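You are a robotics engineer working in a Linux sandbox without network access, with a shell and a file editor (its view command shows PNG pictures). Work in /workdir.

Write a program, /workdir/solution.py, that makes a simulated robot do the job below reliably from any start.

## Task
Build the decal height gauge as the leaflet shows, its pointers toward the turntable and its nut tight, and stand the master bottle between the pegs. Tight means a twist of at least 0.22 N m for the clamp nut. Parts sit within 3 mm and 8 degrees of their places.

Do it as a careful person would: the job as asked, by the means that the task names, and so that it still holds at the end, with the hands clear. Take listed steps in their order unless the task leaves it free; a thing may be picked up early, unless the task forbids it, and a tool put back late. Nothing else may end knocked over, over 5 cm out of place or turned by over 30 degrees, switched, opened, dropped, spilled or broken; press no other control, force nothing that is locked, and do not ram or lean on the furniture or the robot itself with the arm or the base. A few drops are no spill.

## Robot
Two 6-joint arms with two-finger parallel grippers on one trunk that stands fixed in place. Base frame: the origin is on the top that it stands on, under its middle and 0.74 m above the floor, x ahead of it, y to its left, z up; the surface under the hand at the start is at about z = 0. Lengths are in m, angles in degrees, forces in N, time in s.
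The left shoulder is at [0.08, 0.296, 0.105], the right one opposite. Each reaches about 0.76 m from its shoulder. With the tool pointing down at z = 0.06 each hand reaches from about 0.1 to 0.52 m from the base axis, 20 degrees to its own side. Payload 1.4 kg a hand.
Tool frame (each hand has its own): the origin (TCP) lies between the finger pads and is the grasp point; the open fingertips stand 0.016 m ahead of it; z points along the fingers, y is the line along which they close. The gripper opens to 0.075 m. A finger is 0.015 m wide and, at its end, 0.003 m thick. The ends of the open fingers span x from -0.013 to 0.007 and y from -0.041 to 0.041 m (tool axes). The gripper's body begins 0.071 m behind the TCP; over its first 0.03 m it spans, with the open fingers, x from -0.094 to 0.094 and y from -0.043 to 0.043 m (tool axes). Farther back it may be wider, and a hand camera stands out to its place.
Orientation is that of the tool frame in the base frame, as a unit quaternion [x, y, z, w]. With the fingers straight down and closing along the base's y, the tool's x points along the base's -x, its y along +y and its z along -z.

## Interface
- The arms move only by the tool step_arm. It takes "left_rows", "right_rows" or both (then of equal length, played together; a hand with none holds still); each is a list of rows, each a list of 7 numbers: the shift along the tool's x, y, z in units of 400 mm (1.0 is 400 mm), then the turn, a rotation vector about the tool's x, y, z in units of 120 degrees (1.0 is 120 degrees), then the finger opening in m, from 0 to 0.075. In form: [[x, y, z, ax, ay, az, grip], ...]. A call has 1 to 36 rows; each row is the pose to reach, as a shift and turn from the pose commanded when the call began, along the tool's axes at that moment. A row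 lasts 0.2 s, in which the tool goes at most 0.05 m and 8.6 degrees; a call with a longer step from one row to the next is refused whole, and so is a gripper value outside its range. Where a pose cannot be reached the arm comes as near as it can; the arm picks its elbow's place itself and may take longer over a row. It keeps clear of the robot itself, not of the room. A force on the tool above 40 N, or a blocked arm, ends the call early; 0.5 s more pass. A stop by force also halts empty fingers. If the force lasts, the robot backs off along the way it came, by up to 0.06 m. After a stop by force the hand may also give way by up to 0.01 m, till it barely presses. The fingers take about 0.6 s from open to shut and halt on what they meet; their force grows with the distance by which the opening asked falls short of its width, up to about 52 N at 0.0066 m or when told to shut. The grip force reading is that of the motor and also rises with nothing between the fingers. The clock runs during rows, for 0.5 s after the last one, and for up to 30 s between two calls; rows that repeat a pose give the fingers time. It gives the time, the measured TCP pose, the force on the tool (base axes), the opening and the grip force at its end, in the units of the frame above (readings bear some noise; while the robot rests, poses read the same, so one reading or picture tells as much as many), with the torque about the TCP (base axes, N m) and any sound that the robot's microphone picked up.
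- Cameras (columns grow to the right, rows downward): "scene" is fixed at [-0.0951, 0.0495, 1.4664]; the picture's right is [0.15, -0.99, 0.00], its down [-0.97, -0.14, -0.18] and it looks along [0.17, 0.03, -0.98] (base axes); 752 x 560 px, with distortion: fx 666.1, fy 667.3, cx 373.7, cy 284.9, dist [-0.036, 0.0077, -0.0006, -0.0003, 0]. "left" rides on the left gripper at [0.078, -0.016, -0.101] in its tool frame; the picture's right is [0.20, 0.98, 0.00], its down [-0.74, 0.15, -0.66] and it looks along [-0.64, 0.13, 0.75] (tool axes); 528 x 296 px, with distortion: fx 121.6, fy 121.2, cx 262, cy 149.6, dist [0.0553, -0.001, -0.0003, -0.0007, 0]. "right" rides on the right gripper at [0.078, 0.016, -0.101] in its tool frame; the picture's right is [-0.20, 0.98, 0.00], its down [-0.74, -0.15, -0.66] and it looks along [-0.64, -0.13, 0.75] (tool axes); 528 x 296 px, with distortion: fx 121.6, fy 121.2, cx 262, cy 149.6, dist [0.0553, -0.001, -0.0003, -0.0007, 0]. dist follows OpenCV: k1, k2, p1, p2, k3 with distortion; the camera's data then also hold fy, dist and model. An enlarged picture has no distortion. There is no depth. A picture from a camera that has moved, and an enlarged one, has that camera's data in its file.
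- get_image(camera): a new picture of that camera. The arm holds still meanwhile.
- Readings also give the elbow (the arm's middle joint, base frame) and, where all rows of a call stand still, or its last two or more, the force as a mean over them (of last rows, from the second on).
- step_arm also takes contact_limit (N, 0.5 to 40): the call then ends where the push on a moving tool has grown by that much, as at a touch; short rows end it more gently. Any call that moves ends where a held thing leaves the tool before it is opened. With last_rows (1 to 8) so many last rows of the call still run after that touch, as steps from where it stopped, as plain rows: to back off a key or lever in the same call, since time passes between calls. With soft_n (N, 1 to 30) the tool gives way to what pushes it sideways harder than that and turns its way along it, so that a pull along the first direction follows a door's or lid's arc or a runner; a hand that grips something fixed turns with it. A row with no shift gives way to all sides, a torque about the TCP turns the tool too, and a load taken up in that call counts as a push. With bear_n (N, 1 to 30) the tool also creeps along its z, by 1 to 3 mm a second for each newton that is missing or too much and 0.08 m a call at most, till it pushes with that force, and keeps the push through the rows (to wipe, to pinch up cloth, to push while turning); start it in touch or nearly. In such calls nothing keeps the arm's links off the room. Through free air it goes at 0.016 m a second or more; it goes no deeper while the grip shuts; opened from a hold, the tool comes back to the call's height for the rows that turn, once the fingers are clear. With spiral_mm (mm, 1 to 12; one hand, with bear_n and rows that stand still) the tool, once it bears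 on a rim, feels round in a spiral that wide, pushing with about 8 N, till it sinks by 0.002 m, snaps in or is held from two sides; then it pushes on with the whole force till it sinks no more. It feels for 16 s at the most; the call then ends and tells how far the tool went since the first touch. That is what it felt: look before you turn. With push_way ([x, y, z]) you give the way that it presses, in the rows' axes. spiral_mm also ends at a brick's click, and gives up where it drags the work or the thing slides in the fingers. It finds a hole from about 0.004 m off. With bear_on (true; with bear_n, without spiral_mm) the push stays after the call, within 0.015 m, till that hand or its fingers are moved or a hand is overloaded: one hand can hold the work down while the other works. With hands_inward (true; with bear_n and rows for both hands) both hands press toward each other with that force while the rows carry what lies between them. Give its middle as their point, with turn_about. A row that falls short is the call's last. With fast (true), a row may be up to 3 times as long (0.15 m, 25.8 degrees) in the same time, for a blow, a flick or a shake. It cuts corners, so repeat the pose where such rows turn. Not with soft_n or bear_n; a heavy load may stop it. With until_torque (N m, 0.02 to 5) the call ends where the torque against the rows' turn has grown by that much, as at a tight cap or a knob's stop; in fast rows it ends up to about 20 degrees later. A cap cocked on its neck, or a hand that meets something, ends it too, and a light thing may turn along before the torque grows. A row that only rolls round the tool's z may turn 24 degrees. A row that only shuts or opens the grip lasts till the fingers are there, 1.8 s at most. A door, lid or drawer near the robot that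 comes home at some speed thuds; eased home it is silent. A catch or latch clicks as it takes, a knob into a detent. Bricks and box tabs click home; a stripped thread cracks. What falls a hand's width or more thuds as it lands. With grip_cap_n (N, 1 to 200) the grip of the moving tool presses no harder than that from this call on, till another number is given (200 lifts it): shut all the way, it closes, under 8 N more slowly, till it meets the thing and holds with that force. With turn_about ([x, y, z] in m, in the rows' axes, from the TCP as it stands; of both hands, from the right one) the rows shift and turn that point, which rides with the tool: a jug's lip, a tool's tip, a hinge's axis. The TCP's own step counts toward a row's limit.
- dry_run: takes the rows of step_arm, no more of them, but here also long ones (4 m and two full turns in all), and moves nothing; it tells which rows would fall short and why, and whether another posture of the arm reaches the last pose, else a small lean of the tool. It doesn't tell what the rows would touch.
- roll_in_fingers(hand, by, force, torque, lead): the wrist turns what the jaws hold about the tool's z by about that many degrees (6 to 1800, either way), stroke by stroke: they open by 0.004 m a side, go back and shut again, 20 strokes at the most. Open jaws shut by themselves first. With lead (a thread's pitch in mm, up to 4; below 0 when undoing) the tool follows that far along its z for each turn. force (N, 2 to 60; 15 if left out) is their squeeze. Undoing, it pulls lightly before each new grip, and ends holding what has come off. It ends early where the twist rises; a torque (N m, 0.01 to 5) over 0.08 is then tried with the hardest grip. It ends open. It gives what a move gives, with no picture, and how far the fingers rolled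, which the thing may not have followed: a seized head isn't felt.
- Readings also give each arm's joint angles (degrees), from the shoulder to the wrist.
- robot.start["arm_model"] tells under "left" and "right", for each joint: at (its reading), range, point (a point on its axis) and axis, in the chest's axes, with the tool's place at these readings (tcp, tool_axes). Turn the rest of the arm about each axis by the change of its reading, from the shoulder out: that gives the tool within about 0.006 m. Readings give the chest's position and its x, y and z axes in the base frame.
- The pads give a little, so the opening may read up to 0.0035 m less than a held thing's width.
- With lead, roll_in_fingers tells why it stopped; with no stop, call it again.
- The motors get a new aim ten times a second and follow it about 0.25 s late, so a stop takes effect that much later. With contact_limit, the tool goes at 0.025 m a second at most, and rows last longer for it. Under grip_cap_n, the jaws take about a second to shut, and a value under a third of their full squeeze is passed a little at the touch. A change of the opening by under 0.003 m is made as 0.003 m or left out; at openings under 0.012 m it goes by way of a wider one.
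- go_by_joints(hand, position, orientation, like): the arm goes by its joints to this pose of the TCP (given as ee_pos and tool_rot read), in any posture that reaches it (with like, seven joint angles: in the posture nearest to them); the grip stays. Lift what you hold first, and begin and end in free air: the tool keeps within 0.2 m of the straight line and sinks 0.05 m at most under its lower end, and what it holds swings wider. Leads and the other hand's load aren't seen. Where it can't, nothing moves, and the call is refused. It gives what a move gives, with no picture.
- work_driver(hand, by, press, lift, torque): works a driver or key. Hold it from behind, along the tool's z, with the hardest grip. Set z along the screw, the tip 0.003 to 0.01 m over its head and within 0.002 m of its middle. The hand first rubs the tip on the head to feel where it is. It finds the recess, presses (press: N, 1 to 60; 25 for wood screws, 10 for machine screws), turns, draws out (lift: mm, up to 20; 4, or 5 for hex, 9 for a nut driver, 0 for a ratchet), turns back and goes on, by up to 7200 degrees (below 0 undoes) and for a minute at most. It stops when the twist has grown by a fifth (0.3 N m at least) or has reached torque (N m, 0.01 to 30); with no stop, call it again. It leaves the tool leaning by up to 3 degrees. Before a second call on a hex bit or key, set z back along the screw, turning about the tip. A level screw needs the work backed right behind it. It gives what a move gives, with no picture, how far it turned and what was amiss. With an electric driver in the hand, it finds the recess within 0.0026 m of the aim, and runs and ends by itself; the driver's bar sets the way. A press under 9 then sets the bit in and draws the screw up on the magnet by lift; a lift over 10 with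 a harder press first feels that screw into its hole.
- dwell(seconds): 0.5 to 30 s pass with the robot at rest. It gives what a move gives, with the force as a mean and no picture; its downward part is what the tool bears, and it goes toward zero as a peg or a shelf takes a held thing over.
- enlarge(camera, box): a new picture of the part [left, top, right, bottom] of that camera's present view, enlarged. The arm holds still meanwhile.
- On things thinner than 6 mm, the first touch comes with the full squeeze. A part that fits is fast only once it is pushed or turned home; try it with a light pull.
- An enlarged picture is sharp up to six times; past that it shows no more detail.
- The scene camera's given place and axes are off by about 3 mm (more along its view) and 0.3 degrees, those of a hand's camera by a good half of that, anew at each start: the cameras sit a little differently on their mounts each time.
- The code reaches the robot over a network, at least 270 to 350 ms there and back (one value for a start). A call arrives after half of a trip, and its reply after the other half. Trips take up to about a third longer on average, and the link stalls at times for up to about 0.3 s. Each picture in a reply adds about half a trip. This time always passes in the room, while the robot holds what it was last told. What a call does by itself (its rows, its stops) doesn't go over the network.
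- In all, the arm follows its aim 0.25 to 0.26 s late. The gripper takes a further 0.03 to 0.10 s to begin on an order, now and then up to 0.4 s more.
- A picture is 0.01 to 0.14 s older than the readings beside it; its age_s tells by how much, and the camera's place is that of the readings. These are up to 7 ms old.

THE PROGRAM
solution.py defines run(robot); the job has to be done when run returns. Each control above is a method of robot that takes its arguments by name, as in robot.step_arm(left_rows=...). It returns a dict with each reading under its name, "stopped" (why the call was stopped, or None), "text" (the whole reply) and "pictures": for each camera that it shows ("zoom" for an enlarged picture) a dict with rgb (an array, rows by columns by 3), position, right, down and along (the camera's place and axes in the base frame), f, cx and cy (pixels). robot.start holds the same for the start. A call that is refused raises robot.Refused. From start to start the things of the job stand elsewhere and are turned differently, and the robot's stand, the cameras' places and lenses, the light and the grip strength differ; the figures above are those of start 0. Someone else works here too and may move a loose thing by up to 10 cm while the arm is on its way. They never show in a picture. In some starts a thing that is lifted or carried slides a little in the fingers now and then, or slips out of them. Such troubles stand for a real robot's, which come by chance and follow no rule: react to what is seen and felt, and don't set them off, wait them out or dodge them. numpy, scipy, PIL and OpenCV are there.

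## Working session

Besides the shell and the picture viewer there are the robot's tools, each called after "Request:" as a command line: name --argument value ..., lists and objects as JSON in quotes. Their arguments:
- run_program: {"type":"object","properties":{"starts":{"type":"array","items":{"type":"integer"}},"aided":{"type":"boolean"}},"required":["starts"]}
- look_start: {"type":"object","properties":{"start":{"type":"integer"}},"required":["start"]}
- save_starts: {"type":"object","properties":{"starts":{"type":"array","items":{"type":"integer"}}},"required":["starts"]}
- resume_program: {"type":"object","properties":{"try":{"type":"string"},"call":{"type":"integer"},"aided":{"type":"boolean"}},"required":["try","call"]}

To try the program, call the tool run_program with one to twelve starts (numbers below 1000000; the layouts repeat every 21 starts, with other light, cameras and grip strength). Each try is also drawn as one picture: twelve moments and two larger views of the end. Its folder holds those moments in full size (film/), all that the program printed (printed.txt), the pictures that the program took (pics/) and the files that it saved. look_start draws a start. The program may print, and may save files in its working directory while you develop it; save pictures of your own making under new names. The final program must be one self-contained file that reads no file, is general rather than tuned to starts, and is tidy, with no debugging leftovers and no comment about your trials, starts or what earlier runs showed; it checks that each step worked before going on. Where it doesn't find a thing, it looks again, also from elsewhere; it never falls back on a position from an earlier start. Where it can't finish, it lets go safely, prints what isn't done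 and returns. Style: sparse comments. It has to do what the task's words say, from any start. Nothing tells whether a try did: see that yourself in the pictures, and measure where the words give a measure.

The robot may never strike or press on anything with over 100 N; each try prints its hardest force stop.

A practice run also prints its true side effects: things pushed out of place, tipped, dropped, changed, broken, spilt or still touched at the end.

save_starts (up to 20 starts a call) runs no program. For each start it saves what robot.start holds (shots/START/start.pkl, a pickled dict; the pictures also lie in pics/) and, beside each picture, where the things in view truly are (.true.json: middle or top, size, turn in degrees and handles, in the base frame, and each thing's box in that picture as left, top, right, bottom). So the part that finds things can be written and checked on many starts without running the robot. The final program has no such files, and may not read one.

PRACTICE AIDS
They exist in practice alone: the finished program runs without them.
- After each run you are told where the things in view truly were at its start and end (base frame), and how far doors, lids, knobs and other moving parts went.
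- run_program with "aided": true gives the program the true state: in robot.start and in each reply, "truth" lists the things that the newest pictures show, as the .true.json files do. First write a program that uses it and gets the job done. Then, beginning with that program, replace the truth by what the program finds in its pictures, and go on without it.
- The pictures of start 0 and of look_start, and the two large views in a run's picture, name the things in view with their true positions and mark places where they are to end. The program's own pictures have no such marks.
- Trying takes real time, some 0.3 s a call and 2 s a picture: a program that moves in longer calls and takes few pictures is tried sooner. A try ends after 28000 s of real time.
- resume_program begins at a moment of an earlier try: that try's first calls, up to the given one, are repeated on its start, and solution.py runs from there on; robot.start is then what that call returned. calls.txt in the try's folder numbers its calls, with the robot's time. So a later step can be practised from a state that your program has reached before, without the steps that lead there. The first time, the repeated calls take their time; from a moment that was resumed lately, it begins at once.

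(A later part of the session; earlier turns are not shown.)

```bash
cd /workdir; cat src/a_kin.py src/f_arm.py src/g_room.py
```

```text
"""Builds the decal height gauge and stands the master bottle on its turntable."""
import itertools
import math
from collections import namedtuple

import cv2
import numpy as np
from scipy.spatial.transform import Rotation

EX, EY, EZ = np.eye(3)
DEG = math.pi / 180
MM = 0.001


class Trouble(Exception):
    """A step did not work."""


class Defeat(Exception):
    """Trying again is of no use."""


# Geometry. Most of it takes single values and stacks of them alike.

def turns(axis, angle):
    c, s = np.cos(angle), np.sin(angle)
    R = np.zeros(np.shape(angle) + (3, 3))
    i, j = (axis + 1) % 3, (axis + 2) % 3
    R[..., axis, axis] = 1
    R[..., i, i] = R[..., j, j] = c
    R[..., j, i], R[..., i, j] = s, -s
    return R


def pose(R=np.eye(3), p=(0, 0, 0)):
    T = np.zeros(np.broadcast_shapes(np.shape(R)[:-2], np.shape(p)[:-1]) + (4, 4))
    T[..., :3, :3], T[..., :3, 3], T[..., 3, 3] = R, p, 1
    return T


def shift(x=0.0, y=0.0, z=0.0):
    return pose(p=np.stack(np.broadcast_arrays(x, y, z), -1))


def spin(angle, axis=2):
    return pose(turns(axis, angle))


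def inv(T):
    R = np.swapaxes(T[..., :3, :3], -1, -2)
    return pose(R, -(R @ T[..., :3, 3:])[..., 0])


def apply(T, P):
    return np.asarray(P) @ np.swapaxes(T[..., :3, :3], -1, -2) + (T[:3, 3] if T.ndim == 2 else T[..., None, :3, 3])


def rot(v):
    return cv2.Rodrigues(np.array(v, float))[0]


def rotvec(R):
    v = np.array([R[2, 1] - R[1, 2], R[0, 2] - R[2, 0], R[1, 0] - R[0, 1]]) / 2
    s = norm(v)
    return v * math.atan2(s, (R[0, 0] + R[1, 1] + R[2, 2] - 1) / 2) / s if s > 1e-12 else v


def from_quaternion(q):
    v = np.array(q[:3], float)
    return rot(v * 2 * math.atan2(norm(v), q[3]) / max(norm(v), 1e-12))


def twist(x):
    return pose(rot(x[3:]), x[:3])


def screw(T):
    """Carries a small motion (shift, turn) out of the frame T into the frame that T is given in."""
    A = np.zeros((6, 6))
    A[:3, :3] = A[3:, 3:] = T[:3, :3]
    A[:3, 3:] = np.cross(T[:3, 3], T[:3, :3].T).T
    return A


def norm(v):
    return np.sqrt(np.square(v).sum(-1))


def wrap(a, period=2 * math.pi):
    return (a + period / 2) % period - period / 2


def yaw_of(T):
    return math.atan2(T[1, 0], T[0, 0])


def spread(shift_mm, turn_deg):
    return np.concatenate([np.broadcast_to(shift_mm, 3) * MM, np.broadcast_to(turn_deg, 3) * DEG])


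# The arms' kinematics.

SIDE = {'left': 1.0, 'right': -1.0}
UPPER, FORE, FORE_UP, WRIST, HAND, HAND_OFF = 0.264, 0.245, 0.06, 0.074, 0.1663, 0.044
JOINT_AXES = (2, 1, 1, 1, 2, 0)
JOINT_PLACES = ((0, 0, 0), (0.02, 0, 0), (0, 0, UPPER), (FORE, 0, FORE_UP), (WRIST, 0, 0), (0, 0, 0))
TOOL = pose(turns(1, math.pi / 2), (HAND, 0, -HAND_OFF))


def links(q):
    """The frames of five links and the tool, seen from the arm's root."""
    frames = [spin(q[..., 0])]
    for j in range(1, 6):
        frames.append(frames[-1] @ pose(turns(JOINT_AXES[j], q[..., j]), JOINT_PLACES[j]))
    frames[5] = frames[5] @ TOOL
    return np.stack(frames, -3)


def joint_lines(frames):
    return frames[[0, 1, 2, 3, 4, 4], :3, 3], frames[[0, 1, 2, 3, 4, 4], :3, JOINT_AXES]


def jacobian(frames, point):
    P, A = joint_lines(frames)
    return np.vstack([np.cross(A, point - P).T, A.T])


def solve_joints(T):
    """Joint angles for a tool pose seen from the root, whatever their limits; NaN where it is out of reach."""
    wrist = T @ inv(TOOL)
    w = wrist[..., :3, 3]
    swing, out = np.arctan2(w[..., 1], w[..., 0]), norm(w[..., :2])
    M = turns(2, -swing) @ wrist[..., :3, :3]
    pitch = wrap(np.arctan2(-M[..., 2, 0], M[..., 0, 0]) - math.pi / 2) + math.pi / 2
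    r, z = out - 0.02 - WRIST * np.cos(pitch), w[..., 2] + WRIST * np.sin(pitch)
    d, fore = np.hypot(r, z), math.hypot(FORE, FORE_UP)
    with np.errstate(invalid='ignore'):
        upper = np.arctan2(r, z) - np.arccos((UPPER ** 2 + d * d - fore ** 2) / (2 * UPPER * d))
    lower = math.atan2(FORE_UP, FORE) - np.arctan2(z - UPPER * np.cos(upper), r - UPPER * np.sin(upper))
    return np.stack([swing, upper, lower - upper, pitch - lower, np.arcsin(np.clip(M[..., 1, 0], -1, 1)),
                     np.arctan2(-M[..., 1, 2], M[..., 1, 1])], -1)


def aimed(heading, tilt):
    """The tool's turn with fingers down, closing across the heading, their tips leaning that way by the tilt."""
    return spin(heading) @ spin(math.pi - tilt, 1)
from e_sight import *
# ---
OPEN = 0.075
PAD = np.array([-0.002, 0, 0.008])  # Where the pads hold a part, in the tool's frame.
# The robot keeps clear of itself by rough shapes: balls under a forearm and about a hand, and boxes for a hand.
KEEL = np.array([(80, 0, 20, 55), (160, 0, 40, 52)]) * MM
FIST = np.array([(-40, 0, -60, 75), (0, 0, -20, 55)]) * MM
MITTEN = np.array([box(-8, -1, -43, 43, -100, 4), box(-85, 1, -56, 56, -74, -55), box(63, 90, -27, -10, -113, -107)]) * MM
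MOUNTS = np.array([(77, side * 300 + y, 44, 31) for side in (1, -1) for y in range(-87, 88, 29)]) * MM
FEET = np.array([box(-10, 95, y - 88, y + 88, 0, 57) for y in (300, -300)] + [drum(54, 0, 46), drum(44, 0, 104)]) * ([MM] * 6 + [1])


def between(A, B, shares):
    turn = rotvec(B[:3, :3] @ A[:3, :3].T)
    return np.array([pose(rot(turn * s) @ A[:3, :3], A[:3, 3] + (B[:3, 3] - A[:3, 3]) * s) for s in shares])


def effort(path):
    """For each step of a joint path, the share of a row that it takes."""
    T = links(path)[:, 5]
    turn = np.arccos(np.clip(((T[1:, :3, :3] * T[:-1, :3, :3]).sum((1, 2)) - 1) / 2, -1, 1))
    return np.max([norm(np.diff(T[:, :3, 3], axis=0)) / 0.04, turn / (7 * DEG),
                   np.abs(np.diff(path, axis=0)).max(1) / (8 * DEG)], 0)


def paced(path, pace=1.0):
    """Rows along a joint path that start and stop gently."""
    done = np.concatenate([[0], np.cumsum(effort(path) + 1e-9)]) / pace
    count = math.ceil(done[-1] + 1.8)
    speed = np.minimum(np.minimum(np.arange(1, count + 1), np.arange(count, 0, -1)) / 2.8, 1)
    return np.stack([np.interp(np.cumsum(speed) / speed.sum() * done[-1], done, joint) for joint in path.T], 1)


class Arm(ArmModel):
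    """Moves an arm. Its joints stick, so fine moves shake their aims by about as much as they lag."""
    SHAKE = np.array([1, 1, -1, 1, -1, 1])
    STIFFNESS = np.array([80, 80, 65, 10, 10, 10])

    def __init__(self, belief, hand, robot):
        super().__init__(belief, hand, robot.start)
        self.robot, self.other, self.reply = robot, None, robot.start
        self.aim, self.droop, self.sure = self.q.copy(), np.array([0, 0.2, 0.2, 0, 0, 0]) * DEG, False
        self.grip, self.load, self.span = OPEN, None, 0.0
        self.parked, self.exit, self.shunned = False, None, []

    @property
    def angles(self):
        return self.q + self.offsets(self.q, self.lean)

    def slack(self, q):
        """How far the joints lag behind their aims; they stick the harder the more they carry."""
        return ([0.3, 0.35, 0.3, 0.7, 0.7, 0.75] + np.abs(self.loads(q)) * [0, 0.12, 0.13, 0.15, 0.15, 0]) * DEG

    def give(self, q):
        """How far the joints yield to each newton that the fingers carry."""
        frames = links(q)
        return -jacobian(frames, apply(frames[5], PAD))[2] / self.STIFFNESS

    @property
    def resting(self):
        """The readings at which the present aim would leave the arm if nothing held it back."""
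        return self.aim + self.droop + self.payload * self.give(self.q)

    @property
    def goal(self):
        return self.resting + self.offsets(self.resting, 0)

    @property
    def aimed_pose(self):
        return self.root.pose @ links(self.goal)[5]

    @property
    def holds(self):
        """Whether the jaws stand at the width that they should have met."""
        leeway = max(2.5 * MM, self.span / 8)
        return -min(leeway + 2 * MM, self.span / 2) < self.gap - self.span < leeway

    def hull(self, frames):
        """Balls that the other arm keeps clear of, from the mount to the hand: centres and radii."""
        big = self.radii > 0.015
        centres = np.concatenate([self.balls(frames)[..., big, :], apply(frames[..., 2, :, :], KEEL[:, :3]),
                                  apply(frames[..., 5, :, :], FIST[:, :3])], -2)
        return centres, np.concatenate([self.radii[big], KEEL[:, 3], FIST[:, 3]])

    def solve(self, T):
        return solve_joints(inv(self.root.pose) @ T)

    def leeway(self, angles):
        """How far the nearest joint is from its end; below zero where out of reach."""
        q = angles - self.belief.x[self.zeros]
        return np.nan_to_num(np.minimum(q - self.low, self.high - q).min(-1), nan=-1)

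    def aims_for(self, path):
        return path - self.droop - [self.offsets(q, 0) + self.payload * self.give(q) for q in path - self.belief.x[self.zeros]]

    def hear(self, reply):
        for arm in self, self.other:
            arm.take_reading(reply)
            arm.reply, arm.lean = reply, np.clip((arm.resting - arm.q) / arm.slack(arm.q), -1, 1)

    def play(self, aims, grip=None, **options):
        """Runs through joint aims, a row each; False if the robot cut that short."""
        if norm(np.clip(self.aim, self.low, self.high) - self.aim) > DEG:
            self.take_aim()
        aims, self.parked = np.clip(aims, self.low, self.high), False
        self.grip = self.grip if grip is None else float(np.clip(grip, 0, OPEN))
        steps = np.ceil(effort(np.vstack([self.aim, aims])) / 1.2 + 1e-6).astype(int)
        aims = np.vstack([np.linspace(b, a, n, endpoint=False)[::-1] for a, b, n in zip([self.aim, *aims], aims, steps)])
        for part in np.array_split(aims, math.ceil(len(aims) / 36)):
            rows = [[*(T[:3, 3] / 0.4).tolist(), *(rotvec(T[:3, :3]) / (120 * DEG)).tolist(), self.grip]
                    for T in inv(links(self.aim)[5]) @ links(part)[:, 5]]
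            self.aim = part[-1]
            self.hear(self.robot.step_arm(**{self.hand + '_rows': rows}, **options))
            if self.reply['stopped'] or 'out of reach' in self.reply['text']:
                for arm in self, self.other:
                    arm.aim, arm.sure = arm.q.copy(), False
                return False
        return True

    def take_aim(self):
        """In free air: tells the robot the aim outright, as rows only add to the aim that it has."""
        q, s = np.clip(self.aim, self.low + DEG, self.high - DEG), self.side
        T = self.origin @ links(q)[5]
        like = np.array([-s * q[0], q[1], 0, q[2] + 90 * DEG, q[3], s * q[4] + 90 * DEG, -s * q[5]]) / DEG
        try:
            reply = self.robot.go_by_joints(hand=self.hand, position=T[:3, 3].tolist(), like=like.tolist(),
                                            orientation=Rotation.from_matrix(T[:3, :3]).as_quat().tolist())
        except self.robot.Refused:
            return
        self.aim, self.sure = q, True
        self.hear(reply)

    def leading(self, path):
        """Aims for the steps of a path, each joint's as far ahead as that joint lags."""
        steps = np.diff(path, axis=0)
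        ways = np.clip(steps / (norm(steps)[:, None] + 1e-9) / 0.06, -1, 1)
        return self.aims_for(path[1:]) + 0.8 * ways * [self.slack(q) for q in path[1:]]

    def follow(self, legs, grip=None, pace=1.0, **options):
        path = np.vstack([legs[0][0], *(paced(leg, pace) for leg in legs)])
        aims = self.leading(path)
        return self.play(np.vstack([aims, aims[-1], self.aims_for(path[-1:])]), grip, **options)

    def line(self, T, count):
        """Joint angles along the straight way of the tool from its aim to a pose."""
        path = self.solve(between(self.aimed_pose, T, np.arange(count + 1) / count))
        if self.leeway(path[1:]).min() < -1.5 * DEG:
            raise Trouble(f'the {self.hand} hand cannot reach that far')
        return path

    def slide(self, path, calm=8, least=0.55):
        """Follows a path a row a step with shaking aims, then lets the shaking die away."""
        aims = self.aims_for(path)
        size = np.concatenate([np.full(len(aims), 1.2), np.linspace(1.5, least, calm)])
        signs = np.where(np.arange(len(size))[::-1] // 2 % 2, -1, 1)
        aims = np.vstack([aims, np.repeat(aims[-1:], calm + 1, 0)])
        return self.play(aims + np.append(size * signs, 0)[:, None] * self.slack(self.q) * self.SHAKE)

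    def glide(self, T, speed=0.035, free=True, fine=False):
        """Takes the tool straight to a pose; in free air it learns how far the joints rest off their aims."""
        here = self.aimed_pose
        rows = max(norm(T[:3, 3] - here[:3, 3]) / (0.2 * speed), norm(rotvec(T[:3, :3] @ here[:3, :3].T)) / (4 * DEG))
        done = self.slide(self.line(T, math.ceil(rows + 0.01))[1:], *((30, 0.25) if fine else (14 if free else 10, 0.55)))
        if done and free:
            if self.load:
                give, doubt = self.give(self.q), 0.05 + 0.3 * self.load.kind.weight
                self.payload += give @ (self.q - self.resting) / (give @ give + (0.2 * DEG / doubt) ** 2)
            if (np.abs(self.q - self.resting) < 1.3 * self.slack(self.q)).all():
                self.droop += 0.3 * (self.q - self.resting)
        return done

    def sweep(self, path, grip=None, **options):
        """Sets the grip, then follows a path a row a step."""
        return self.play(np.vstack([self.aim, self.leading(path)]), grip, **options)

    def set_grip(self, width, **options):
        return self.play([self.aim] * 2, width, **options)
from f_arm import *
# ---
class Room:
    """All that one arm must keep clear of."""
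    MARGIN = 0.018

    def __init__(self, sight, arm, ceiling=0.0, alone=False, without=()):
        self.arm, self.ceiling, self.dice = arm, ceiling, sight.dice
        self.things = [(thing, thing.pose, thing.middle) for thing in sight.known() if thing not in (arm.load, *without)]
        self.walls = inv(sight.plate.pose)
        self.other = np.column_stack(arm.other.hull(arm.other.frames))[:3 if alone else None]
        self.balls = np.vstack([POST[:-2], self.other])
        self.margins = np.where(arm.ball_links == 5, 3 * MM, 9 * MM)

    def to_things(self, points, radii, lowered=0.0):
        least = np.minimum(points[..., 2] - radii - self.ceiling + lowered, 0.06)
        seen = apply(self.walls, points)
        least = np.minimum(least, np.minimum(BENCH[1, 0] - seen[..., 0], seen[..., 1] - BENCH[0, 1]) - radii - 0.006)
        radii = np.broadcast_to(radii, least.shape)
        flat, low, high = points.reshape(-1, 3), points.min((0, 1)) - 0.1, points.max((0, 1)) + 0.1
        for thing, T, middle in self.things:
            size = thing.kind.shape.radius
            if (middle > low - size).all() and (middle < high + size).all():
                near = (np.square(flat - middle).sum(1).reshape(least.shape) < np.square(radii + size + 0.03))
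                gaps = clearance(points[near], T, thing.kind.solids) - radii[near] - thing.vague
                least[near] = np.minimum(least[near], gaps)
        return least.min(1)

    @staticmethod
    def to_balls(points, radii, centres, sizes):
        square = np.square(points).sum(-1)[..., None] + np.square(centres).sum(-1)[..., None, :]
        square -= 2 * points @ np.swapaxes(centres, -1, -2)
        return (np.sqrt(np.maximum(square, 0)) - sizes - radii[:, None]).min((1, 2))

    def apart(self, frames, balls):
        """The room between some balls and the arm above its mount."""
        centres, radii = self.arm.hull(frames)
        return self.to_balls(centres[:, 3:-2], radii[3:-2], balls[:, :3], balls[:, 3])

    def gaps(self, angles, gap, load=None, coarse=False):
        """For each posture the least room about the arm, its fingers at that gap and the points that they hold."""
        arm, link = self.arm, self.arm.ball_links
        frames = arm.root.pose @ links(angles)
        balls, radii = arm.balls(frames), arm.radii + self.margins
        finger = FINGER_POINTS[::3 if coarse else 1] + np.broadcast_to(gap, len(angles))[:, None, None] * EY / 2
        held = [] if load is None else [np.broadcast_to(load, (len(angles), *load.shape))]
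        tips = apply(frames[:, 5], np.hstack([finger, finger * [1, -1, 1], *held]))
        high = balls[:, link > 1], radii[link > 1]
        hand = np.hstack([balls[:, link > 3], tips[:, ::5]]), np.append(radii[link > 3], 0 * tips[0, ::5, 0] + 0.008)
        upper = balls[:, link == 1], radii[link == 1], self.ceiling
        return np.min([self.to_things(*high), self.to_things(*upper), self.to_things(tips, 0.0),
                       (clearance(balls[:, link == 5], np.eye(4), FEET[:2]) - arm.radii[link == 5]).min(1),
                       (clearance(hand[0], np.eye(4), FEET[2:]) - hand[1]).min(1) + 0.003,
                       self.to_balls(*high, POST[:-2, :3], POST[:-2, 3]), self.apart(frames, self.other),
                       self.to_balls(*hand, self.balls[:, :3], self.balls[:, 3]) + 0.003,
                       self.to_balls(*hand, balls[:, link < 2], arm.radii[link < 2]) + 0.008,
                       self.to_balls(hand[0][:, 4:], hand[1][4:], balls[:, link == 2], arm.radii[link == 2]) + 0.02,
                       # At a straight elbow, or with the wrist over the shoulder, the robot may change its posture.
                       0.25 * (angles[:, 2] + 72 * DEG), norm(frames[:, 4, :2, 3] - frames[:, 0, :2, 3]) - 0.07], 0)

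    def to_body(self, angles):
        """The room between hand and body as the robot itself reckons it; it refuses postures with none."""
        arm, body, own = self.arm, np.vstack([POST, MOUNTS, self.other]), self.arm.ball_links < 2
        frames, mitten = arm.origin @ links(angles - arm.belief.x[arm.zeros]), MITTEN * [1, arm.side, 1, 1, 1, 1, 1]
        return np.minimum((clearance(body[:, :3], frames[:, 5], mitten) - body[:, 3]).min(1),
                          (clearance(arm.balls(frames)[:, own], frames[:, 5], mitten) - arm.radii[own] - 0.003).min(1))

    def unease(self, angles):
        """The cost of postures: near their joints' ends, stretched, near the robot's body, or like ones that failed."""
        swing, elbow, yaw, roll = np.abs(angles[:, 0]), angles[:, 2], np.abs(angles[:, 4]), np.abs(angles[:, 5])
        return (0.15 * np.maximum(0, 10 - self.arm.leeway(angles) / DEG) + np.maximum(0, 2.6 - self.to_body(angles) / 0.007) ** 2
                + 0.5 * yaw + 0.25 * roll + 3 * np.minimum(elbow + 0.2, 0) ** 2 + np.maximum(swing - 1.7, 0)
                + sum(2.5 * np.exp(-norm(angles - failed) / 0.4) for failed in self.arm.shunned))

    def path(self, start, end, gap):
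        """Corners of a free way between two postures, or None."""
        arm, dice = self.arm, self.dice
        load = arm.load and apply(inv(arm.pose) @ arm.load.pose, arm.load.kind.shape.skin[::1 if arm.load.kind.height > 0.1 else 4])
        ends = np.array([start, end])
        tight, weights = self.gaps(ends, gap, load, True) - 0.002, np.array([0.35, 0.4, 0.35, 0.22, 0.17, 0.08])
        close, widening = self.to_body(ends) - 0.002, 0.12
        if tight[1] < -0.007 - self.ceiling:
            return None

        def far(a, b):
            return norm((a - b) * weights)

        def free_part(a, b):
            """The postures on the straight way from a to b, up to the first that is too tight."""
            way = np.linspace(a, b, int(far(a, b) / 0.012) + 2)
            for first in range(1, len(way), 12):
                part = way[first:first + 12]
                more = widening * far(part[:, None], ends)
                blocked = self.gaps(part, gap, load, True) < np.minimum((tight + more).min(1), self.MARGIN)
                blocked |= self.to_body(part) < np.minimum((close + more).min(1), 0.025)
                if blocked.any():
                    return way[:first + blocked.argmax()]
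            return way

        def free(a, b):
            return np.allclose(free_part(a, b)[-1], b)

        def grow(tree, aim):
            branch = tree[far(np.array([way[-1] for way in tree]), aim).argmin()]
            way = free_part(branch[-1], aim)
            if len(way) > 2 or np.allclose(way[-1], aim):
                tree += [branch + [posture] for posture in way[:0:-8][::-1]]
                return tree[-1]
            return None

        def raised(angles, by):
            T = shift(z=by) @ links(angles)[5]
            for lean in np.arange(0, 70, 5) * DEG:
                higher = solve_joints(pose(rot(-lean * turns(2, angles[0])[:, 1]) @ T[:3, :3], T[:3, 3]))
                if arm.leeway(higher) > 2 * DEG:
                    return higher
            return angles

        def shortened(way):
            short = [way[0]]
            while len(way) > 1:
                way = way[next((k for k in range(len(way) - 1, 1, -1) if free(way[0], way[k])), 1):]
                short.append(way[0])
            return short

        if free(start, end):
            return [start, end]
        heights = links(ends)[:, 5, 2, 3] + arm.origin[2, 3]
        for level in (0.09, 0.13, 0.18, 0.25, 0.32, 0.4, 0.48):
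            way = [start, *(raised(a, max(level - z, 0.02)) for a, z in zip(ends, heights)), end]
            if all(free(a, b) for a, b in zip(way, way[1:])):
                return shortened(way)
        trees = [[start]], [[end]]
        for (tree, angles), by in itertools.product(zip(trees, ends), (0.03, 0.07, 0.12, 0.2, 0.3)):
            grow(tree, raised(angles, by))
        for k in range(5000):
            own, other, widening = trees[k % 2], trees[1 - k % 2], 0.12 if k < 2500 else 0.04
            near = own[dice.integers(len(own))][-1] if k % 3 else start + (end - start) * dice.uniform()
            aim = near + dice.normal(0, dice.uniform(0.2, 1.0), 6) * [0.6, 0.3, 0.8, 1, 1, 1]
            aim = np.clip(aim, arm.low + 5 * DEG, arm.high - 5 * DEG)
            branch = grow(own, aim)
            meeting = branch and grow(other, branch[-1])
            if meeting and np.allclose(meeting[-1], branch[-1]):
                return shortened((branch + meeting[-2::-1])[::-1 if k % 2 else 1])
        return None


class Station:
    """Where a part rests, on what, how far it must rise to come free, and whether it is threaded on the column."""

    def __init__(self, local, parent=None, depth=0.0, threaded=False):
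        self.local, self.parent, self.depth, self.threaded = local, parent, depth, threaded

    def at(self, height):
        return (self.parent.pose if self.parent else np.eye(4)) @ shift(z=height) @ self.local

    def height_of(self, T):
        return float((self.at(1) - self.at(0))[:3, 3] @ (T - self.at(0))[:3, 3])
```

```bash
cd /workdir; cat src/h_plan.py src/i_job.py
```

```text
from g_room import *
# ---
# Choosing how to take a part. A stance gives the tool in the part's frame, how far short of its station it must let
# go, how far it rises from there, and the slant at which it comes to a part that the closing jaws will turn.

Stance = namedtuple('Stance', 'cost tool short rise slant opening angles', defaults=[None] * 5)
Move = namedtuple('Move', 'cost arm grip pick place station')
Pull = namedtuple('Pull', 'cost arm tool way angles')
NO_MOVE = Move(math.inf, *[None] * 5)
TILTS = np.array([-132, -126, -110, -90, -70, -57, -43, -32, -24, -12, 0, 10, 20, 28, 35, 42, 45, 47, 51, 54, 57, 61, 66, 78, 90, 102, 114, 122]) * DEG
SPARE = 0.005  # Between an open finger and its part.
FINGER_END = (FINGER_RINGS[:, :2].reshape(-1, 3) + [0.6, 0, 1]) * MM - PAD
FINGERTIP = np.array([0, 0, 0.0158])


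def cheapest(moves):
    return min(moves, key=lambda move: move.cost, default=NO_MOVE)


def stands(T):
    return T[2, 2] > 0.9


def copies(kind, T, tool):
    """The turns about its axis that leave a part alike; of a lying round one, those that keep the jaws level."""
    if kind.folds or abs(T[2, 2]) > 0.9:
        return spin(np.arange(kind.folds or 24) * 2 * math.pi / (kind.folds or 24))
    return spin(math.atan2(T[2, 1], T[2, 0]) - math.atan2(tool[1, 1], tool[0, 1]) + np.array([1, -1]) * math.pi / 2)


def grasps(kind, T):
    """Poses of the tool in the frame of a part that rests as at T, but for the part's symmetry; by grip and tilt."""
    found, up = {}, T[2, :3]
    for hold in kind.grips:
        for tilt in TILTS:
            height = max(hold.z, kind.floor + 2 * MM - (FINGER_END @ aimed(0, tilt)[2, :3]).min())
            if height > kind.height + 4.5 * MM:
                if stands(T):
                    continue
                height = hold.z
            tool = spin(hold.heading) @ shift(hold.ahead, 0, height) @ aimed(0, tilt) @ shift(*-PAD)
            if not stands(T):
                tools = [tool for tool in copies(kind, T, tool) @ tool if abs((T @ tool)[2, 1]) < 0.1]
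                if not tools:
                    continue
                tool = min(tools, key=lambda tool: (T @ tool)[2, 2])
                sunk = T[2, 3] + (kind.shape.a @ up).min() + 2 * MM - apply(T @ tool, FINGER_END + PAD)[:, 2].min()
                tool = shift(*up * max(sunk, 0)) @ tool
            found[hold, tilt] = tool
    return found


def slants(kind, rest, T, width):
    """Turns of the tool: about its fingers for a slim round part that stands, else about the upright."""
    if kind.folds or not stands(rest):
        return [T[2, :3] * angle * DEG for angle in (-28, -14, 14, 28)]
    return [EZ * angle * DEG for angle in (-33, -20, 20, 33) if width * abs(angle) < 0.55 and T[2, 0] < -0.7]


def stances(room, kind, stations, tools, slanted=False):
    """For each station, and each grasp that works there, the best way to hold the tool."""
    arm, rows, best = room.arm, [], [{} for _ in stations]
    for n, station in enumerate(stations):
        rest = station.at(0)
        top, middle = apply(rest, kind.shape.a)[:, 2].max(), apply(rest, kind.shape.middle)
        for (hold, tilt), base in tools.items():
            for tool in copies(kind, rest, base) @ base:
                T, short = rest @ tool, 0.0
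                if abs(T[2, 1]) > 0.1 or T[2, 2] > 0.1:
                    continue
                if station.threaded and T[2, 2] < -0.45:
                    palm = apply(tool, (0, 0, -0.059))
                    headroom = palm[2] + (palm[:2] @ tool[:2, 2] + 0.004 * abs(T[2, 0])) / T[2, 2] - 0.008
                    short = max(0.0, station.depth - headroom)
                rise = max(station.depth + 0.02, top + 0.012 - T[2, 3] - ((FINGER_END + PAD) @ T[2, :3]).min())
                lever = norm((T[:3, :3] @ PAD + T[:3, 3] - middle)[:2])
                cost = short / 0.03 + 1.2 * (T[2, 0] + 0.15) ** 2 + 1.5 * hold.awkward + 400 * lever ** 2
                cost += 0.4 * kind.weight * (1 - T[2, 2] ** 2)
                for turn in [0 * EZ] + (slants(kind, rest, T, hold.width) if slanted else []):
                    slant = shift(*PAD) @ pose(rot(turn)) @ shift(*-PAD) if turn.any() else np.eye(4)
                    opening = hold.width + 2 * SPARE + 0.022 * norm(turn)
                    rows.append((n, (hold, tilt), T @ slant, Stance(cost + 7 * norm(turn), tool, short, rise, slant, opening)))
    if not rows:
        return best
    heights = np.array([np.linspace(row[3].short, row[3].rise, 3) for row in rows])
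    angles = arm.solve(shift(z=heights) @ np.array([row[2] for row in rows])[:, None])
    ok = np.flatnonzero((arm.leeway(angles).min(1) > 2.5 * DEG) & (np.abs(angles[:, :, 4]) < 70 * DEG).all(1))
    for part in np.array_split(ok, len(ok) // 100 + 1) if len(ok) else ():
        postures = angles[part].reshape(-1, 6)
        gaps = room.gaps(postures, np.repeat([rows[i][3].opening for i in part], 3)).reshape(-1, 3).min(1)
        costs = room.unease(postures).reshape(-1, 3).max(1) + 0.7 * np.maximum(0, 2 - gaps / MM)
        for i, cost in zip(part[gaps > 0.6 * MM], costs[gaps > 0.6 * MM]):
            n, key, T, stance = rows[i]
            stance = stance._replace(cost=stance.cost + cost, angles=angles[i, 0])
            best[n][key] = cheapest([stance, best[n].get(key, stance)])
    return best


def best_move(arm, picks, places, station):
    return cheapest(Move(picks[key].cost + places[key].cost, arm, key[0], picks[key], places[key], station) for key in places)


def free_stations(sight, room, thing, rest, aside=False):
    """Free places on the bench for a part, in several turns: where both arms reach, or out of their ways."""
    kind, dice = thing.kind, np.random.default_rng(2)
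    points = ground((0.25, 0), (0.4, 0.8), 0.03, 0.03).reshape(-1, 3)
    points = points[sight.on_bench(points, 0.06)]
    roots = np.array([arm.origin[:3, 3] for arm in sight.arms])
    reach = norm((points[:, None] - roots)[..., :2])
    rank = reach.max(1) + dice.uniform(0, 0.15, len(points))
    if aside:
        goals = [other.middle for other in sight.known() if other is sight.plate or other.name in ORDER and other is not thing]
        ways = np.vstack([np.linspace(root, goal, 15) for root in roots for goal in goals if norm(goal - root) < 0.76])
        rank = -np.minimum(norm((points[:, None] - ways)[..., :2]).min(1), 0.2) + dice.uniform(0, 0.03, len(points))
    handy = (reach.min(1) > 0.2) & (reach.min(1) < 0.55) & (norm(points[:, :2]) > 0.14)
    points = points[handy][np.argsort(rank[handy])]
    stations, centred = [], shift(*-apply(rest, kind.shape.middle) * [1, 1, 0]) @ rest
    folds = kind.folds if stands(rest) else 1
    yaws = np.arange(0, 360 / folds, 30) * DEG if folds else [0.0]
    for yaw in yaws:
        T = shift(points[:, 0], points[:, 1]) @ spin(yaw) @ centred
        outline = apply(T, kind.shape.skin[::8]) * [1, 1, 0] + [0, 0, 0.006]
        free = (room.to_things(outline, 0.0, 1.0) > 0.02) & sight.on_bench(outline, 0.03).all(1)
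        stations += [Station(U) for U in T[free][:max(5, 24 // len(yaws))]]
    return stations


class Planner:
    """Plans for one part, as if certain others were out of the way."""

    def __init__(self, sight, thing, source, without=()):
        self.sight, self.thing, self.source = sight, thing, source
        self.tools = grasps(thing.kind, source.at(0))
        self.rooms = [Room(sight, arm, alone=True, without=without) for arm in sight.arms]
        self.rooms_after = [Room(sight, arm, alone=True, without=(thing, *without)) for arm in sight.arms]

    def picks(self, slanted):
        found = [stances(room, self.thing.kind, [self.source], self.tools, slanted)[0] for room in self.rooms]
        return [{key: stance for key, stance in picks.items() if not stance.short} for picks in found]

    def moves(self, picks, stations, tools):
        """For each station the best move that starts with one of each arm's picks."""
        places = [stances(room, self.thing.kind, stations, {key: tools[key] for key in pick})
                  for room, pick in zip(self.rooms_after, picks)]
        return [cheapest(best_move(arm, pick, place[n], station) for arm, pick, place in zip(self.sight.arms, picks, places))
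                for n, station in enumerate(stations)]

    def move_toward(self, target, slanted):
        """A move to the target, or to a free place from which the part can get there."""
        kind, picks = self.thing.kind, self.picks(slanted)
        best = self.moves(picks, [target], self.tools)[0]
        for rest in kind.rests[:1 if stands(self.source.at(0)) else 2]:
            if best.cost > 8 and any(picks):
                stations, tools = free_stations(self.sight, self.rooms_after[0], self.thing, rest), grasps(kind, rest)
                ends = [stances(room, kind, [target], tools)[0] for room in self.rooms_after]
                for first, second in zip(self.moves(picks, stations, self.tools), self.moves(ends, stations, tools)):
                    best = cheapest([best, first._replace(cost=first.cost + second.cost + 2)])
        return best

    def move_aside(self):
        stations = free_stations(self.sight, self.rooms_after[0], self.thing, np.eye(4), True)
        moves = self.moves(self.picks(False), stations, self.tools)
        return cheapest(move._replace(cost=move.cost + 0.1 * n) for n, move in enumerate(moves))

    def cramp(self, room, outlines):
        """How hard a part with each of these outlines is to get at: far out, or close to things or to the robot."""
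        reach = np.min([norm((outlines.mean(1) - arm.origin[:3, 3])[:, :2]) for arm in self.sight.arms], 0)
        free = np.minimum(room.to_things(outlines, 0.0, 1.0), clearance(outlines, np.eye(4), FEET).min(1) - 0.04)
        return 40 * np.maximum(reach - 0.42, 0) + 70 * np.maximum(0.03 - free, 0)

    def pulls(self, room):
        """Ways to shift a part with the shut fingertips: in its hole if it is flat, else from behind it."""
        arm, kind, rest = room.arm, self.thing.kind, self.source.at(0)
        outline, out = apply(rest, kind.shape.skin[::4]) + [0, 0, 0.004], rest[:2, 3] - arm.origin[:2, 3]
        bearing, flat = math.atan2(out[1], out[0]), stands(rest) and kind.height < 1.3 * kind.grips[0].width
        tilt, heading, roll = np.reshape(np.meshgrid((10, 25, 35, 42, 48, 53, 57), (0, -15, 15, -30, 30, -70, 70), (-90, 0, 90)), (3, -1))
        tools = aimed(bearing + heading * DEG, tilt * DEG) @ spin(roll * DEG) @ shift(*-FINGERTIP)
        fingers = apply(tools, np.vstack([FINGER_POINTS, FINGER_POINTS * [1, -1, 1]]))
        ways = np.vstack([turns(2, bearing + np.arange(16) * math.pi / 8)[..., 0] * length for length in (0.1, 0.065, 0.03)])
        gains, found = self.cramp(room, outline[None]) - self.cramp(room, outline + ways[:, None]), []
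        need = min(room.to_things(outline[None], 0.0, 1.0)[0] - MM, 2 * MM)
        for gain, way in zip(np.sort(gains)[::-1], ways[np.argsort(gains)[::-1]]):
            steps = np.vstack([0.025 * EZ, np.linspace(0 * way, way, 5), way + 0.025 * EZ])
            swept = outline + steps[2:6, None]
            if len(found) > 5 or room.to_things(swept, 0.0, 1.0).min() < need or not self.sight.on_bench(swept, 0.01).all():
                continue
            spots, ahead = apply(rest, (0, 0, kind.height - 4 * MM)), way / norm(way)
            if not flat:
                spots = np.append(apply(rest, kind.shape.middle)[:2], apply(rest, kind.shape.a)[:, 2].min() + 7 * MM)
                front = np.where(fingers[..., 2] + spots[2] < outline[:, 2].max(), fingers @ ahead, 0).max(1)
                spots = spots - np.outer(front + ((spots - outline) @ ahead).max() + 4 * MM, ahead)
            T = pose(p=spots) @ tools
            angles = arm.solve(pose(p=steps) @ T[:, None])
            fit = np.flatnonzero(arm.leeway(angles).min(1) > 2.5 * DEG)
            if len(fit):
                fit = fit[room.gaps(angles[fit].reshape(-1, 6), 0.0, None, True).reshape(-1, 7).min(1) > 1.5 * MM]
            if len(fit):
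                costs = room.unease(angles[fit].reshape(-1, 6)).reshape(-1, 7).max(1) + tilt[fit] / 20
                k, cost = fit[costs.argmin()], costs.min() + 12 - gain + 15 * (gain < 1) + 4 * (not flat)
                found.append(Pull(cost, arm, shift(*-rest[:3, 3]) @ T[k], way, angles[k, 1]))
        return found

    def plan(self, target):
        """The next step that brings the part nearer to its target."""
        best = self.move_toward(target, False)
        if best.cost > 10 and not self.source.depth:
            best = cheapest([best, self.move_toward(target, True)])
        if best.cost > 14 and not self.source.depth:
            best = cheapest([best, *(pull for room in self.rooms_after for pull in self.pulls(room))])
        return best
from h_plan import *
# ---
LARGEST_FIRST = ['plate', 'leaflet', 'bottle', 'rack', 'holder', *STACK[1::2], *STACK[::2], 'bush', 'cross', 'nut',
                 'bearing', 'washer', 'column', *PEGS]


class Explorer(Sight):
    """Moves the arms about to see things."""

    def __init__(self, robot):
        super().__init__(robot, Arm)
        self.arms[0].other, self.arms[1].other = self.arms[::-1]

    def missing(self):
        return [self.things[name] for name in LARGEST_FIRST if not self.things[name].known]

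    def doubtful(self):
        return [thing for thing in self.known() if thing.witness is not None]

    def room(self, arm):
        """An arm's room; whatever has not been found for sure may stand anywhere."""
        unsure = self.missing() + self.doubtful()
        return Room(self, arm, max((thing.kind.height for thing in unsure if thing.name != 'holder'), default=0))

    def travel(self, arm, angles, grip=None):
        gap = arm.gap if grip is None else max(arm.gap, grip)
        corners = self.room(arm).path(arm.angles, angles, gap) if arm.leeway(angles) > -DEG else None
        if corners is None:
            raise Trouble(f'no free way for the {arm.hand} arm')
        legs = [np.linspace(a, b, 25) for a, b in zip(corners, corners[1:])]
        if not arm.follow(legs, grip):
            way = np.vstack(legs)
            off = norm(way - arm.angles)
            if off.min() < 25 * DEG and (arm.holds or not arm.load):
                arm.follow([np.vstack([arm.angles, way[off.argmin()::-1]])])
            raise Trouble(f'the {arm.hand} arm was stopped on its way')
        if not arm.sure:
            arm.take_aim()

    def raise_hand(self, arm, height):
        """Takes a hand straight up, leaning it only as far as its wrist needs to."""
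        T, side, lean, path = links(arm.aim)[5], turns(2, arm.aim[0])[:, 1], 0.0, [arm.aim]
        for z in np.linspace(T[2, 3], max(T[2, 3], height - arm.origin[2, 3]), 11)[1:]:
            while lean < 1.5:
                q = solve_joints(pose(rot(-lean * side) @ T[:3, :3], (*T[:2, 3], z)))
                if q[3] < max(84 * DEG, arm.aim[3] + 1e-3):
                    path.append(q)
                    break
                lean += 0.5 * DEG
        arm.play(paced(np.array(path), 0.7))
        arm.take_aim()

    def bench_cells(self):
        cells = apply(self.plate.pose, ground(BENCH.mean(0), (BENCH[1] - BENCH[0]) / 2 - 0.015, 0.03, 0.015).reshape(-1, 3))
        reach = np.array([norm(cells - arm.origin[:3, 3]) for arm in self.arms]).min(0)
        cells = cells[(reach < 0.75) & (reach > 0.11) & (norm(cells) > 0.06)]
        for thing in self.known():
            if thing.name in ('leaflet', 'bottle'):
                cells = cells[clearance(cells, thing.pose, thing.kind.solids) > 0.005]
        return cells

    def in_sight(self, view, points):
        X = apply(inv(view.camera.pose), points)
        seen = view.shows(X) & (norm(X) < 1.7 * MM * view.f * (1 if view.camera is self.scene else 0.9))
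        screens = self.screens(view)
        screens.radii = screens.radii + 0.012
        seen[seen] = ~screens.hide(X[seen])
        return seen

    def viewpoint(self, room, points, hand_worth, busy=None):
        """Free postures that leave most of the points open to the scene camera, or show them to the hand's."""
        arm, eye = room.arm, self.scene.pose[:3, 3]
        tries = self.dice.uniform(*np.array([(-110, -28, -45, 15, -35, -100), (110, 30, 30, 82, 35, 100)]) * DEG, (1000, 6))
        if not hand_worth:
            tries[:, 4:] = 0
        tries = tries[room.gaps(tries, OPEN, None, True) > 0.028]
        if busy is not None and len(tries):
            apart = np.minimum(room.apart(arm.root.pose @ links(tries), busy), 0.08)
            tries = tries[apart > apart.max() - 0.008]
        tries = tries[:120]
        frames = arm.root.pose @ links(tries)
        X, big = points - eye, arm.radii > 0.018
        fixed = Screens([(thing.kind.shape, shift(*-eye) @ thing.pose) for thing in self.known() if thing.kind.height > 0.1],
                        room.balls[:, :3] - eye, room.balls[:, 3])
        clear, worth = ~fixed.hide(X), []
        for F, balls, angles in zip(frames, arm.balls(frames), tries):
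            gain = 1.0 * (clear & ~Screens.crossed(X, balls[big] - eye, arm.radii[big] + 0.02).any(1))
            Y = apply(inv(F[5] @ arm.camera.local), points)
            behind_hand = (np.abs(Y[:, 0]) < 0.7 * Y[:, 2]) & (Y[:, 1] > 0)
            shown = (np.abs(Y[:, :2]) < Y[:, 2:] * [1.4, 0.85]).all(1) & (norm(Y) < 0.5) & ~behind_hand
            crowding = max(0.0, 0.3 - F[5, 1, 3] * arm.side) + max(0.0, 0.25 - norm(F[5, :3, 3] - self.plate.middle))
            worth.append(np.maximum(gain, hand_worth * shown).mean() - 0.02 * abs(angles[0]) - crowding * (not hand_worth))
        return tries[np.argsort(worth)[::-1][:4]]

    def go_to_any(self, arm, postures):
        for angles in postures:
            try:
                self.travel(arm, angles)
                return True
            except Trouble:
                continue
        return False

    def inspect(self, camera, lying):
        view = self.panorama(camera)
        self.track_all(view)
        if camera.bench is None:
            self.learn_bench(view)
        for thing in map(self.things.get, LARGEST_FIRST if camera.bench is not None else ()):
            like_paper = thing.kind.colour in ('white', 'steel', 'mirror') and not self.things['leaflet'].known
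            if not thing.known and not like_paper and (self.plate.known or thing is self.plate):
                if 0 < self.find(view, thing, lying) < (0.65 if stands(thing.pose) else 0.75) and thing.name in ORDER:
                    thing.witness = camera.pose[:3, 3]
        return view

    def get_ready(self):
        """Finds the plate, and with it the bench, while the hands come up to where nothing stands."""
        self.inspect(self.scene, 0)
        for arm in self.arms:
            if not self.plate.known:
                self.inspect(arm.camera, 0)
            self.raise_hand(arm, 0.31)
        self.inspect(self.scene, 0)
        for swing, roll in itertools.product((0, 35, -35), (100, 0, -100)):
            for arm in self.arms:
                if not self.plate.known:
                    posture = np.array([swing * arm.side, -22, -10, 80, 0, roll * arm.side]) * DEG
                    arm.follow([np.linspace(arm.angles, posture, 20)], contact_limit=12)
                    self.inspect(arm.camera, 0)
            if not self.plate.known:
                self.inspect(self.scene, 0)
        if not self.plate.known:
            raise Defeat('the base plate is nowhere to be seen')

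    def calibrate(self):
        """Shows the known things to each hand's camera, as the arms stand some degrees off their readings."""
        for turn in range(2):
            for arm in self.arms:
                points = [thing.middle for thing in self.known()] + list(apply(self.plate.pose, self.plate.kind.shape.skin[::16]))
                self.go_to_any(arm, self.viewpoint(self.room(arm), np.array(points), 10.0))
                self.inspect(arm.camera, 0)
                self.park(arm)

    def survey(self, wanted):
        """Looks from ever new places until the wanted things are found and all doubtful ones were seen from two."""
        cells = self.bench_cells()
        unseen = np.ones(len(cells), bool)
        for turn in range(8):
            found = all(thing.known for thing in wanted)
            if found and (turn > 3 or not self.doubtful()):
                break
            if unseen.mean() < 0.02:
                unseen[:] = True
            for thing in self.missing() if turn == 4 else ():
                thing.refuted = []
            points = np.array([thing.middle for thing in self.doubtful()]) if found else cells[unseen]
            for thing in wanted if turn in (2, 3) else ():
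                if not thing.known and thing.trace is not None:
                    points = cells[np.argsort(norm(cells - thing.trace))[:len(cells) * (turn - 1) // 12]]
            for arm in self.arms:
                self.go_to_any(arm, self.viewpoint(self.room(arm), points, 2.0 if found or turn > 1 else 0.5))
            for camera in (self.scene, *(arm.camera for arm in self.arms)):
                if self.missing() or self.doubtful():
                    view = self.inspect(camera, 0.62 if turn < 1 else 0.52)
                    unseen &= ~self.in_sight(view, cells) | (turn > 1 and camera is self.scene)
        for thing in self.doubtful():
            thing.witness = None

    def park(self, arm, postures=()):
        """Takes an arm out of the scene camera's way and out of that of the other arm in these postures."""
        room, other = self.room(arm), arm.other
        busy = np.vstack([np.column_stack(other.hull(other.root.pose @ links(angles)))
                          for angles in (other.angles, *postures) if np.isfinite(angles).all()])
        clear = min(room.gaps(arm.angles[None], OPEN, None, True)[0], room.apart(arm.frames[None], busy)[0] - 0.02) > 0.02
        if arm.parked and clear:
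            return
        points = [thing.middle + [0, 0, 0.03] for thing in self.known() if thing.name in ORDER and not thing.placed]
        points += list(apply(self.plate.pose, [(x, 0, z) for x in (-0.07, 0.04) for z in (0.04, 0.1, 0.16, 0.22)]))
        arm.parked = self.go_to_any(arm, self.viewpoint(room, np.array(points), 0, busy))
        if len(postures) and not (arm.parked or clear):
            raise Trouble(f'the {arm.hand} arm cannot get out of the way')

    def glance(self, camera, point, radius):
        """A picture of all within the radius of a point."""
        X = apply(inv(camera.pose), point)
        zoom = camera.size[1] / camera.focal[1] / 2 * max(X[2], 0) ** 2 / norm(X) / radius
        return self.photo(camera, camera.box(point, np.clip(zoom, 1.25, 6)))

    def look(self, arm, focus, point, radius):
        view = self.glance(arm.camera, point, radius)
        if not arm.load:
            self.track_fingers(view, arm)
        return self.track_all(view, focus)

    def look_for(self, thing, near):
        """Searches about a place for a thing that is not where it was."""
        thing.known, thing.trace = False, np.array([*near[:2], 0.02])
        for camera in (self.scene, *(arm.camera for arm in self.arms)):
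            X = apply(inv(camera.pose), thing.trace)
            if camera is self.scene or norm(X) < min(0.45, 1.6 * X[2]):
                view = self.glance(camera, thing.trace, 0.13 + thing.kind.shape.radius)
                self.track_all(view)
                if camera.bench is None:
                    self.learn_bench(view)
                if camera.bench is not None and self.find(view, thing, 0.6, near[:2], 0.14):
                    return

    def catch_up(self):
        """Finds the things again that the last pictures have missed; tells whether any had moved."""
        missed = [(thing, thing.middle) for thing in self.known() if thing.misses]
        for thing, place in missed:
            self.look_for(thing, place)
        return any(not thing.known or norm(thing.middle - place) > 0.008 for thing, place in missed)
```

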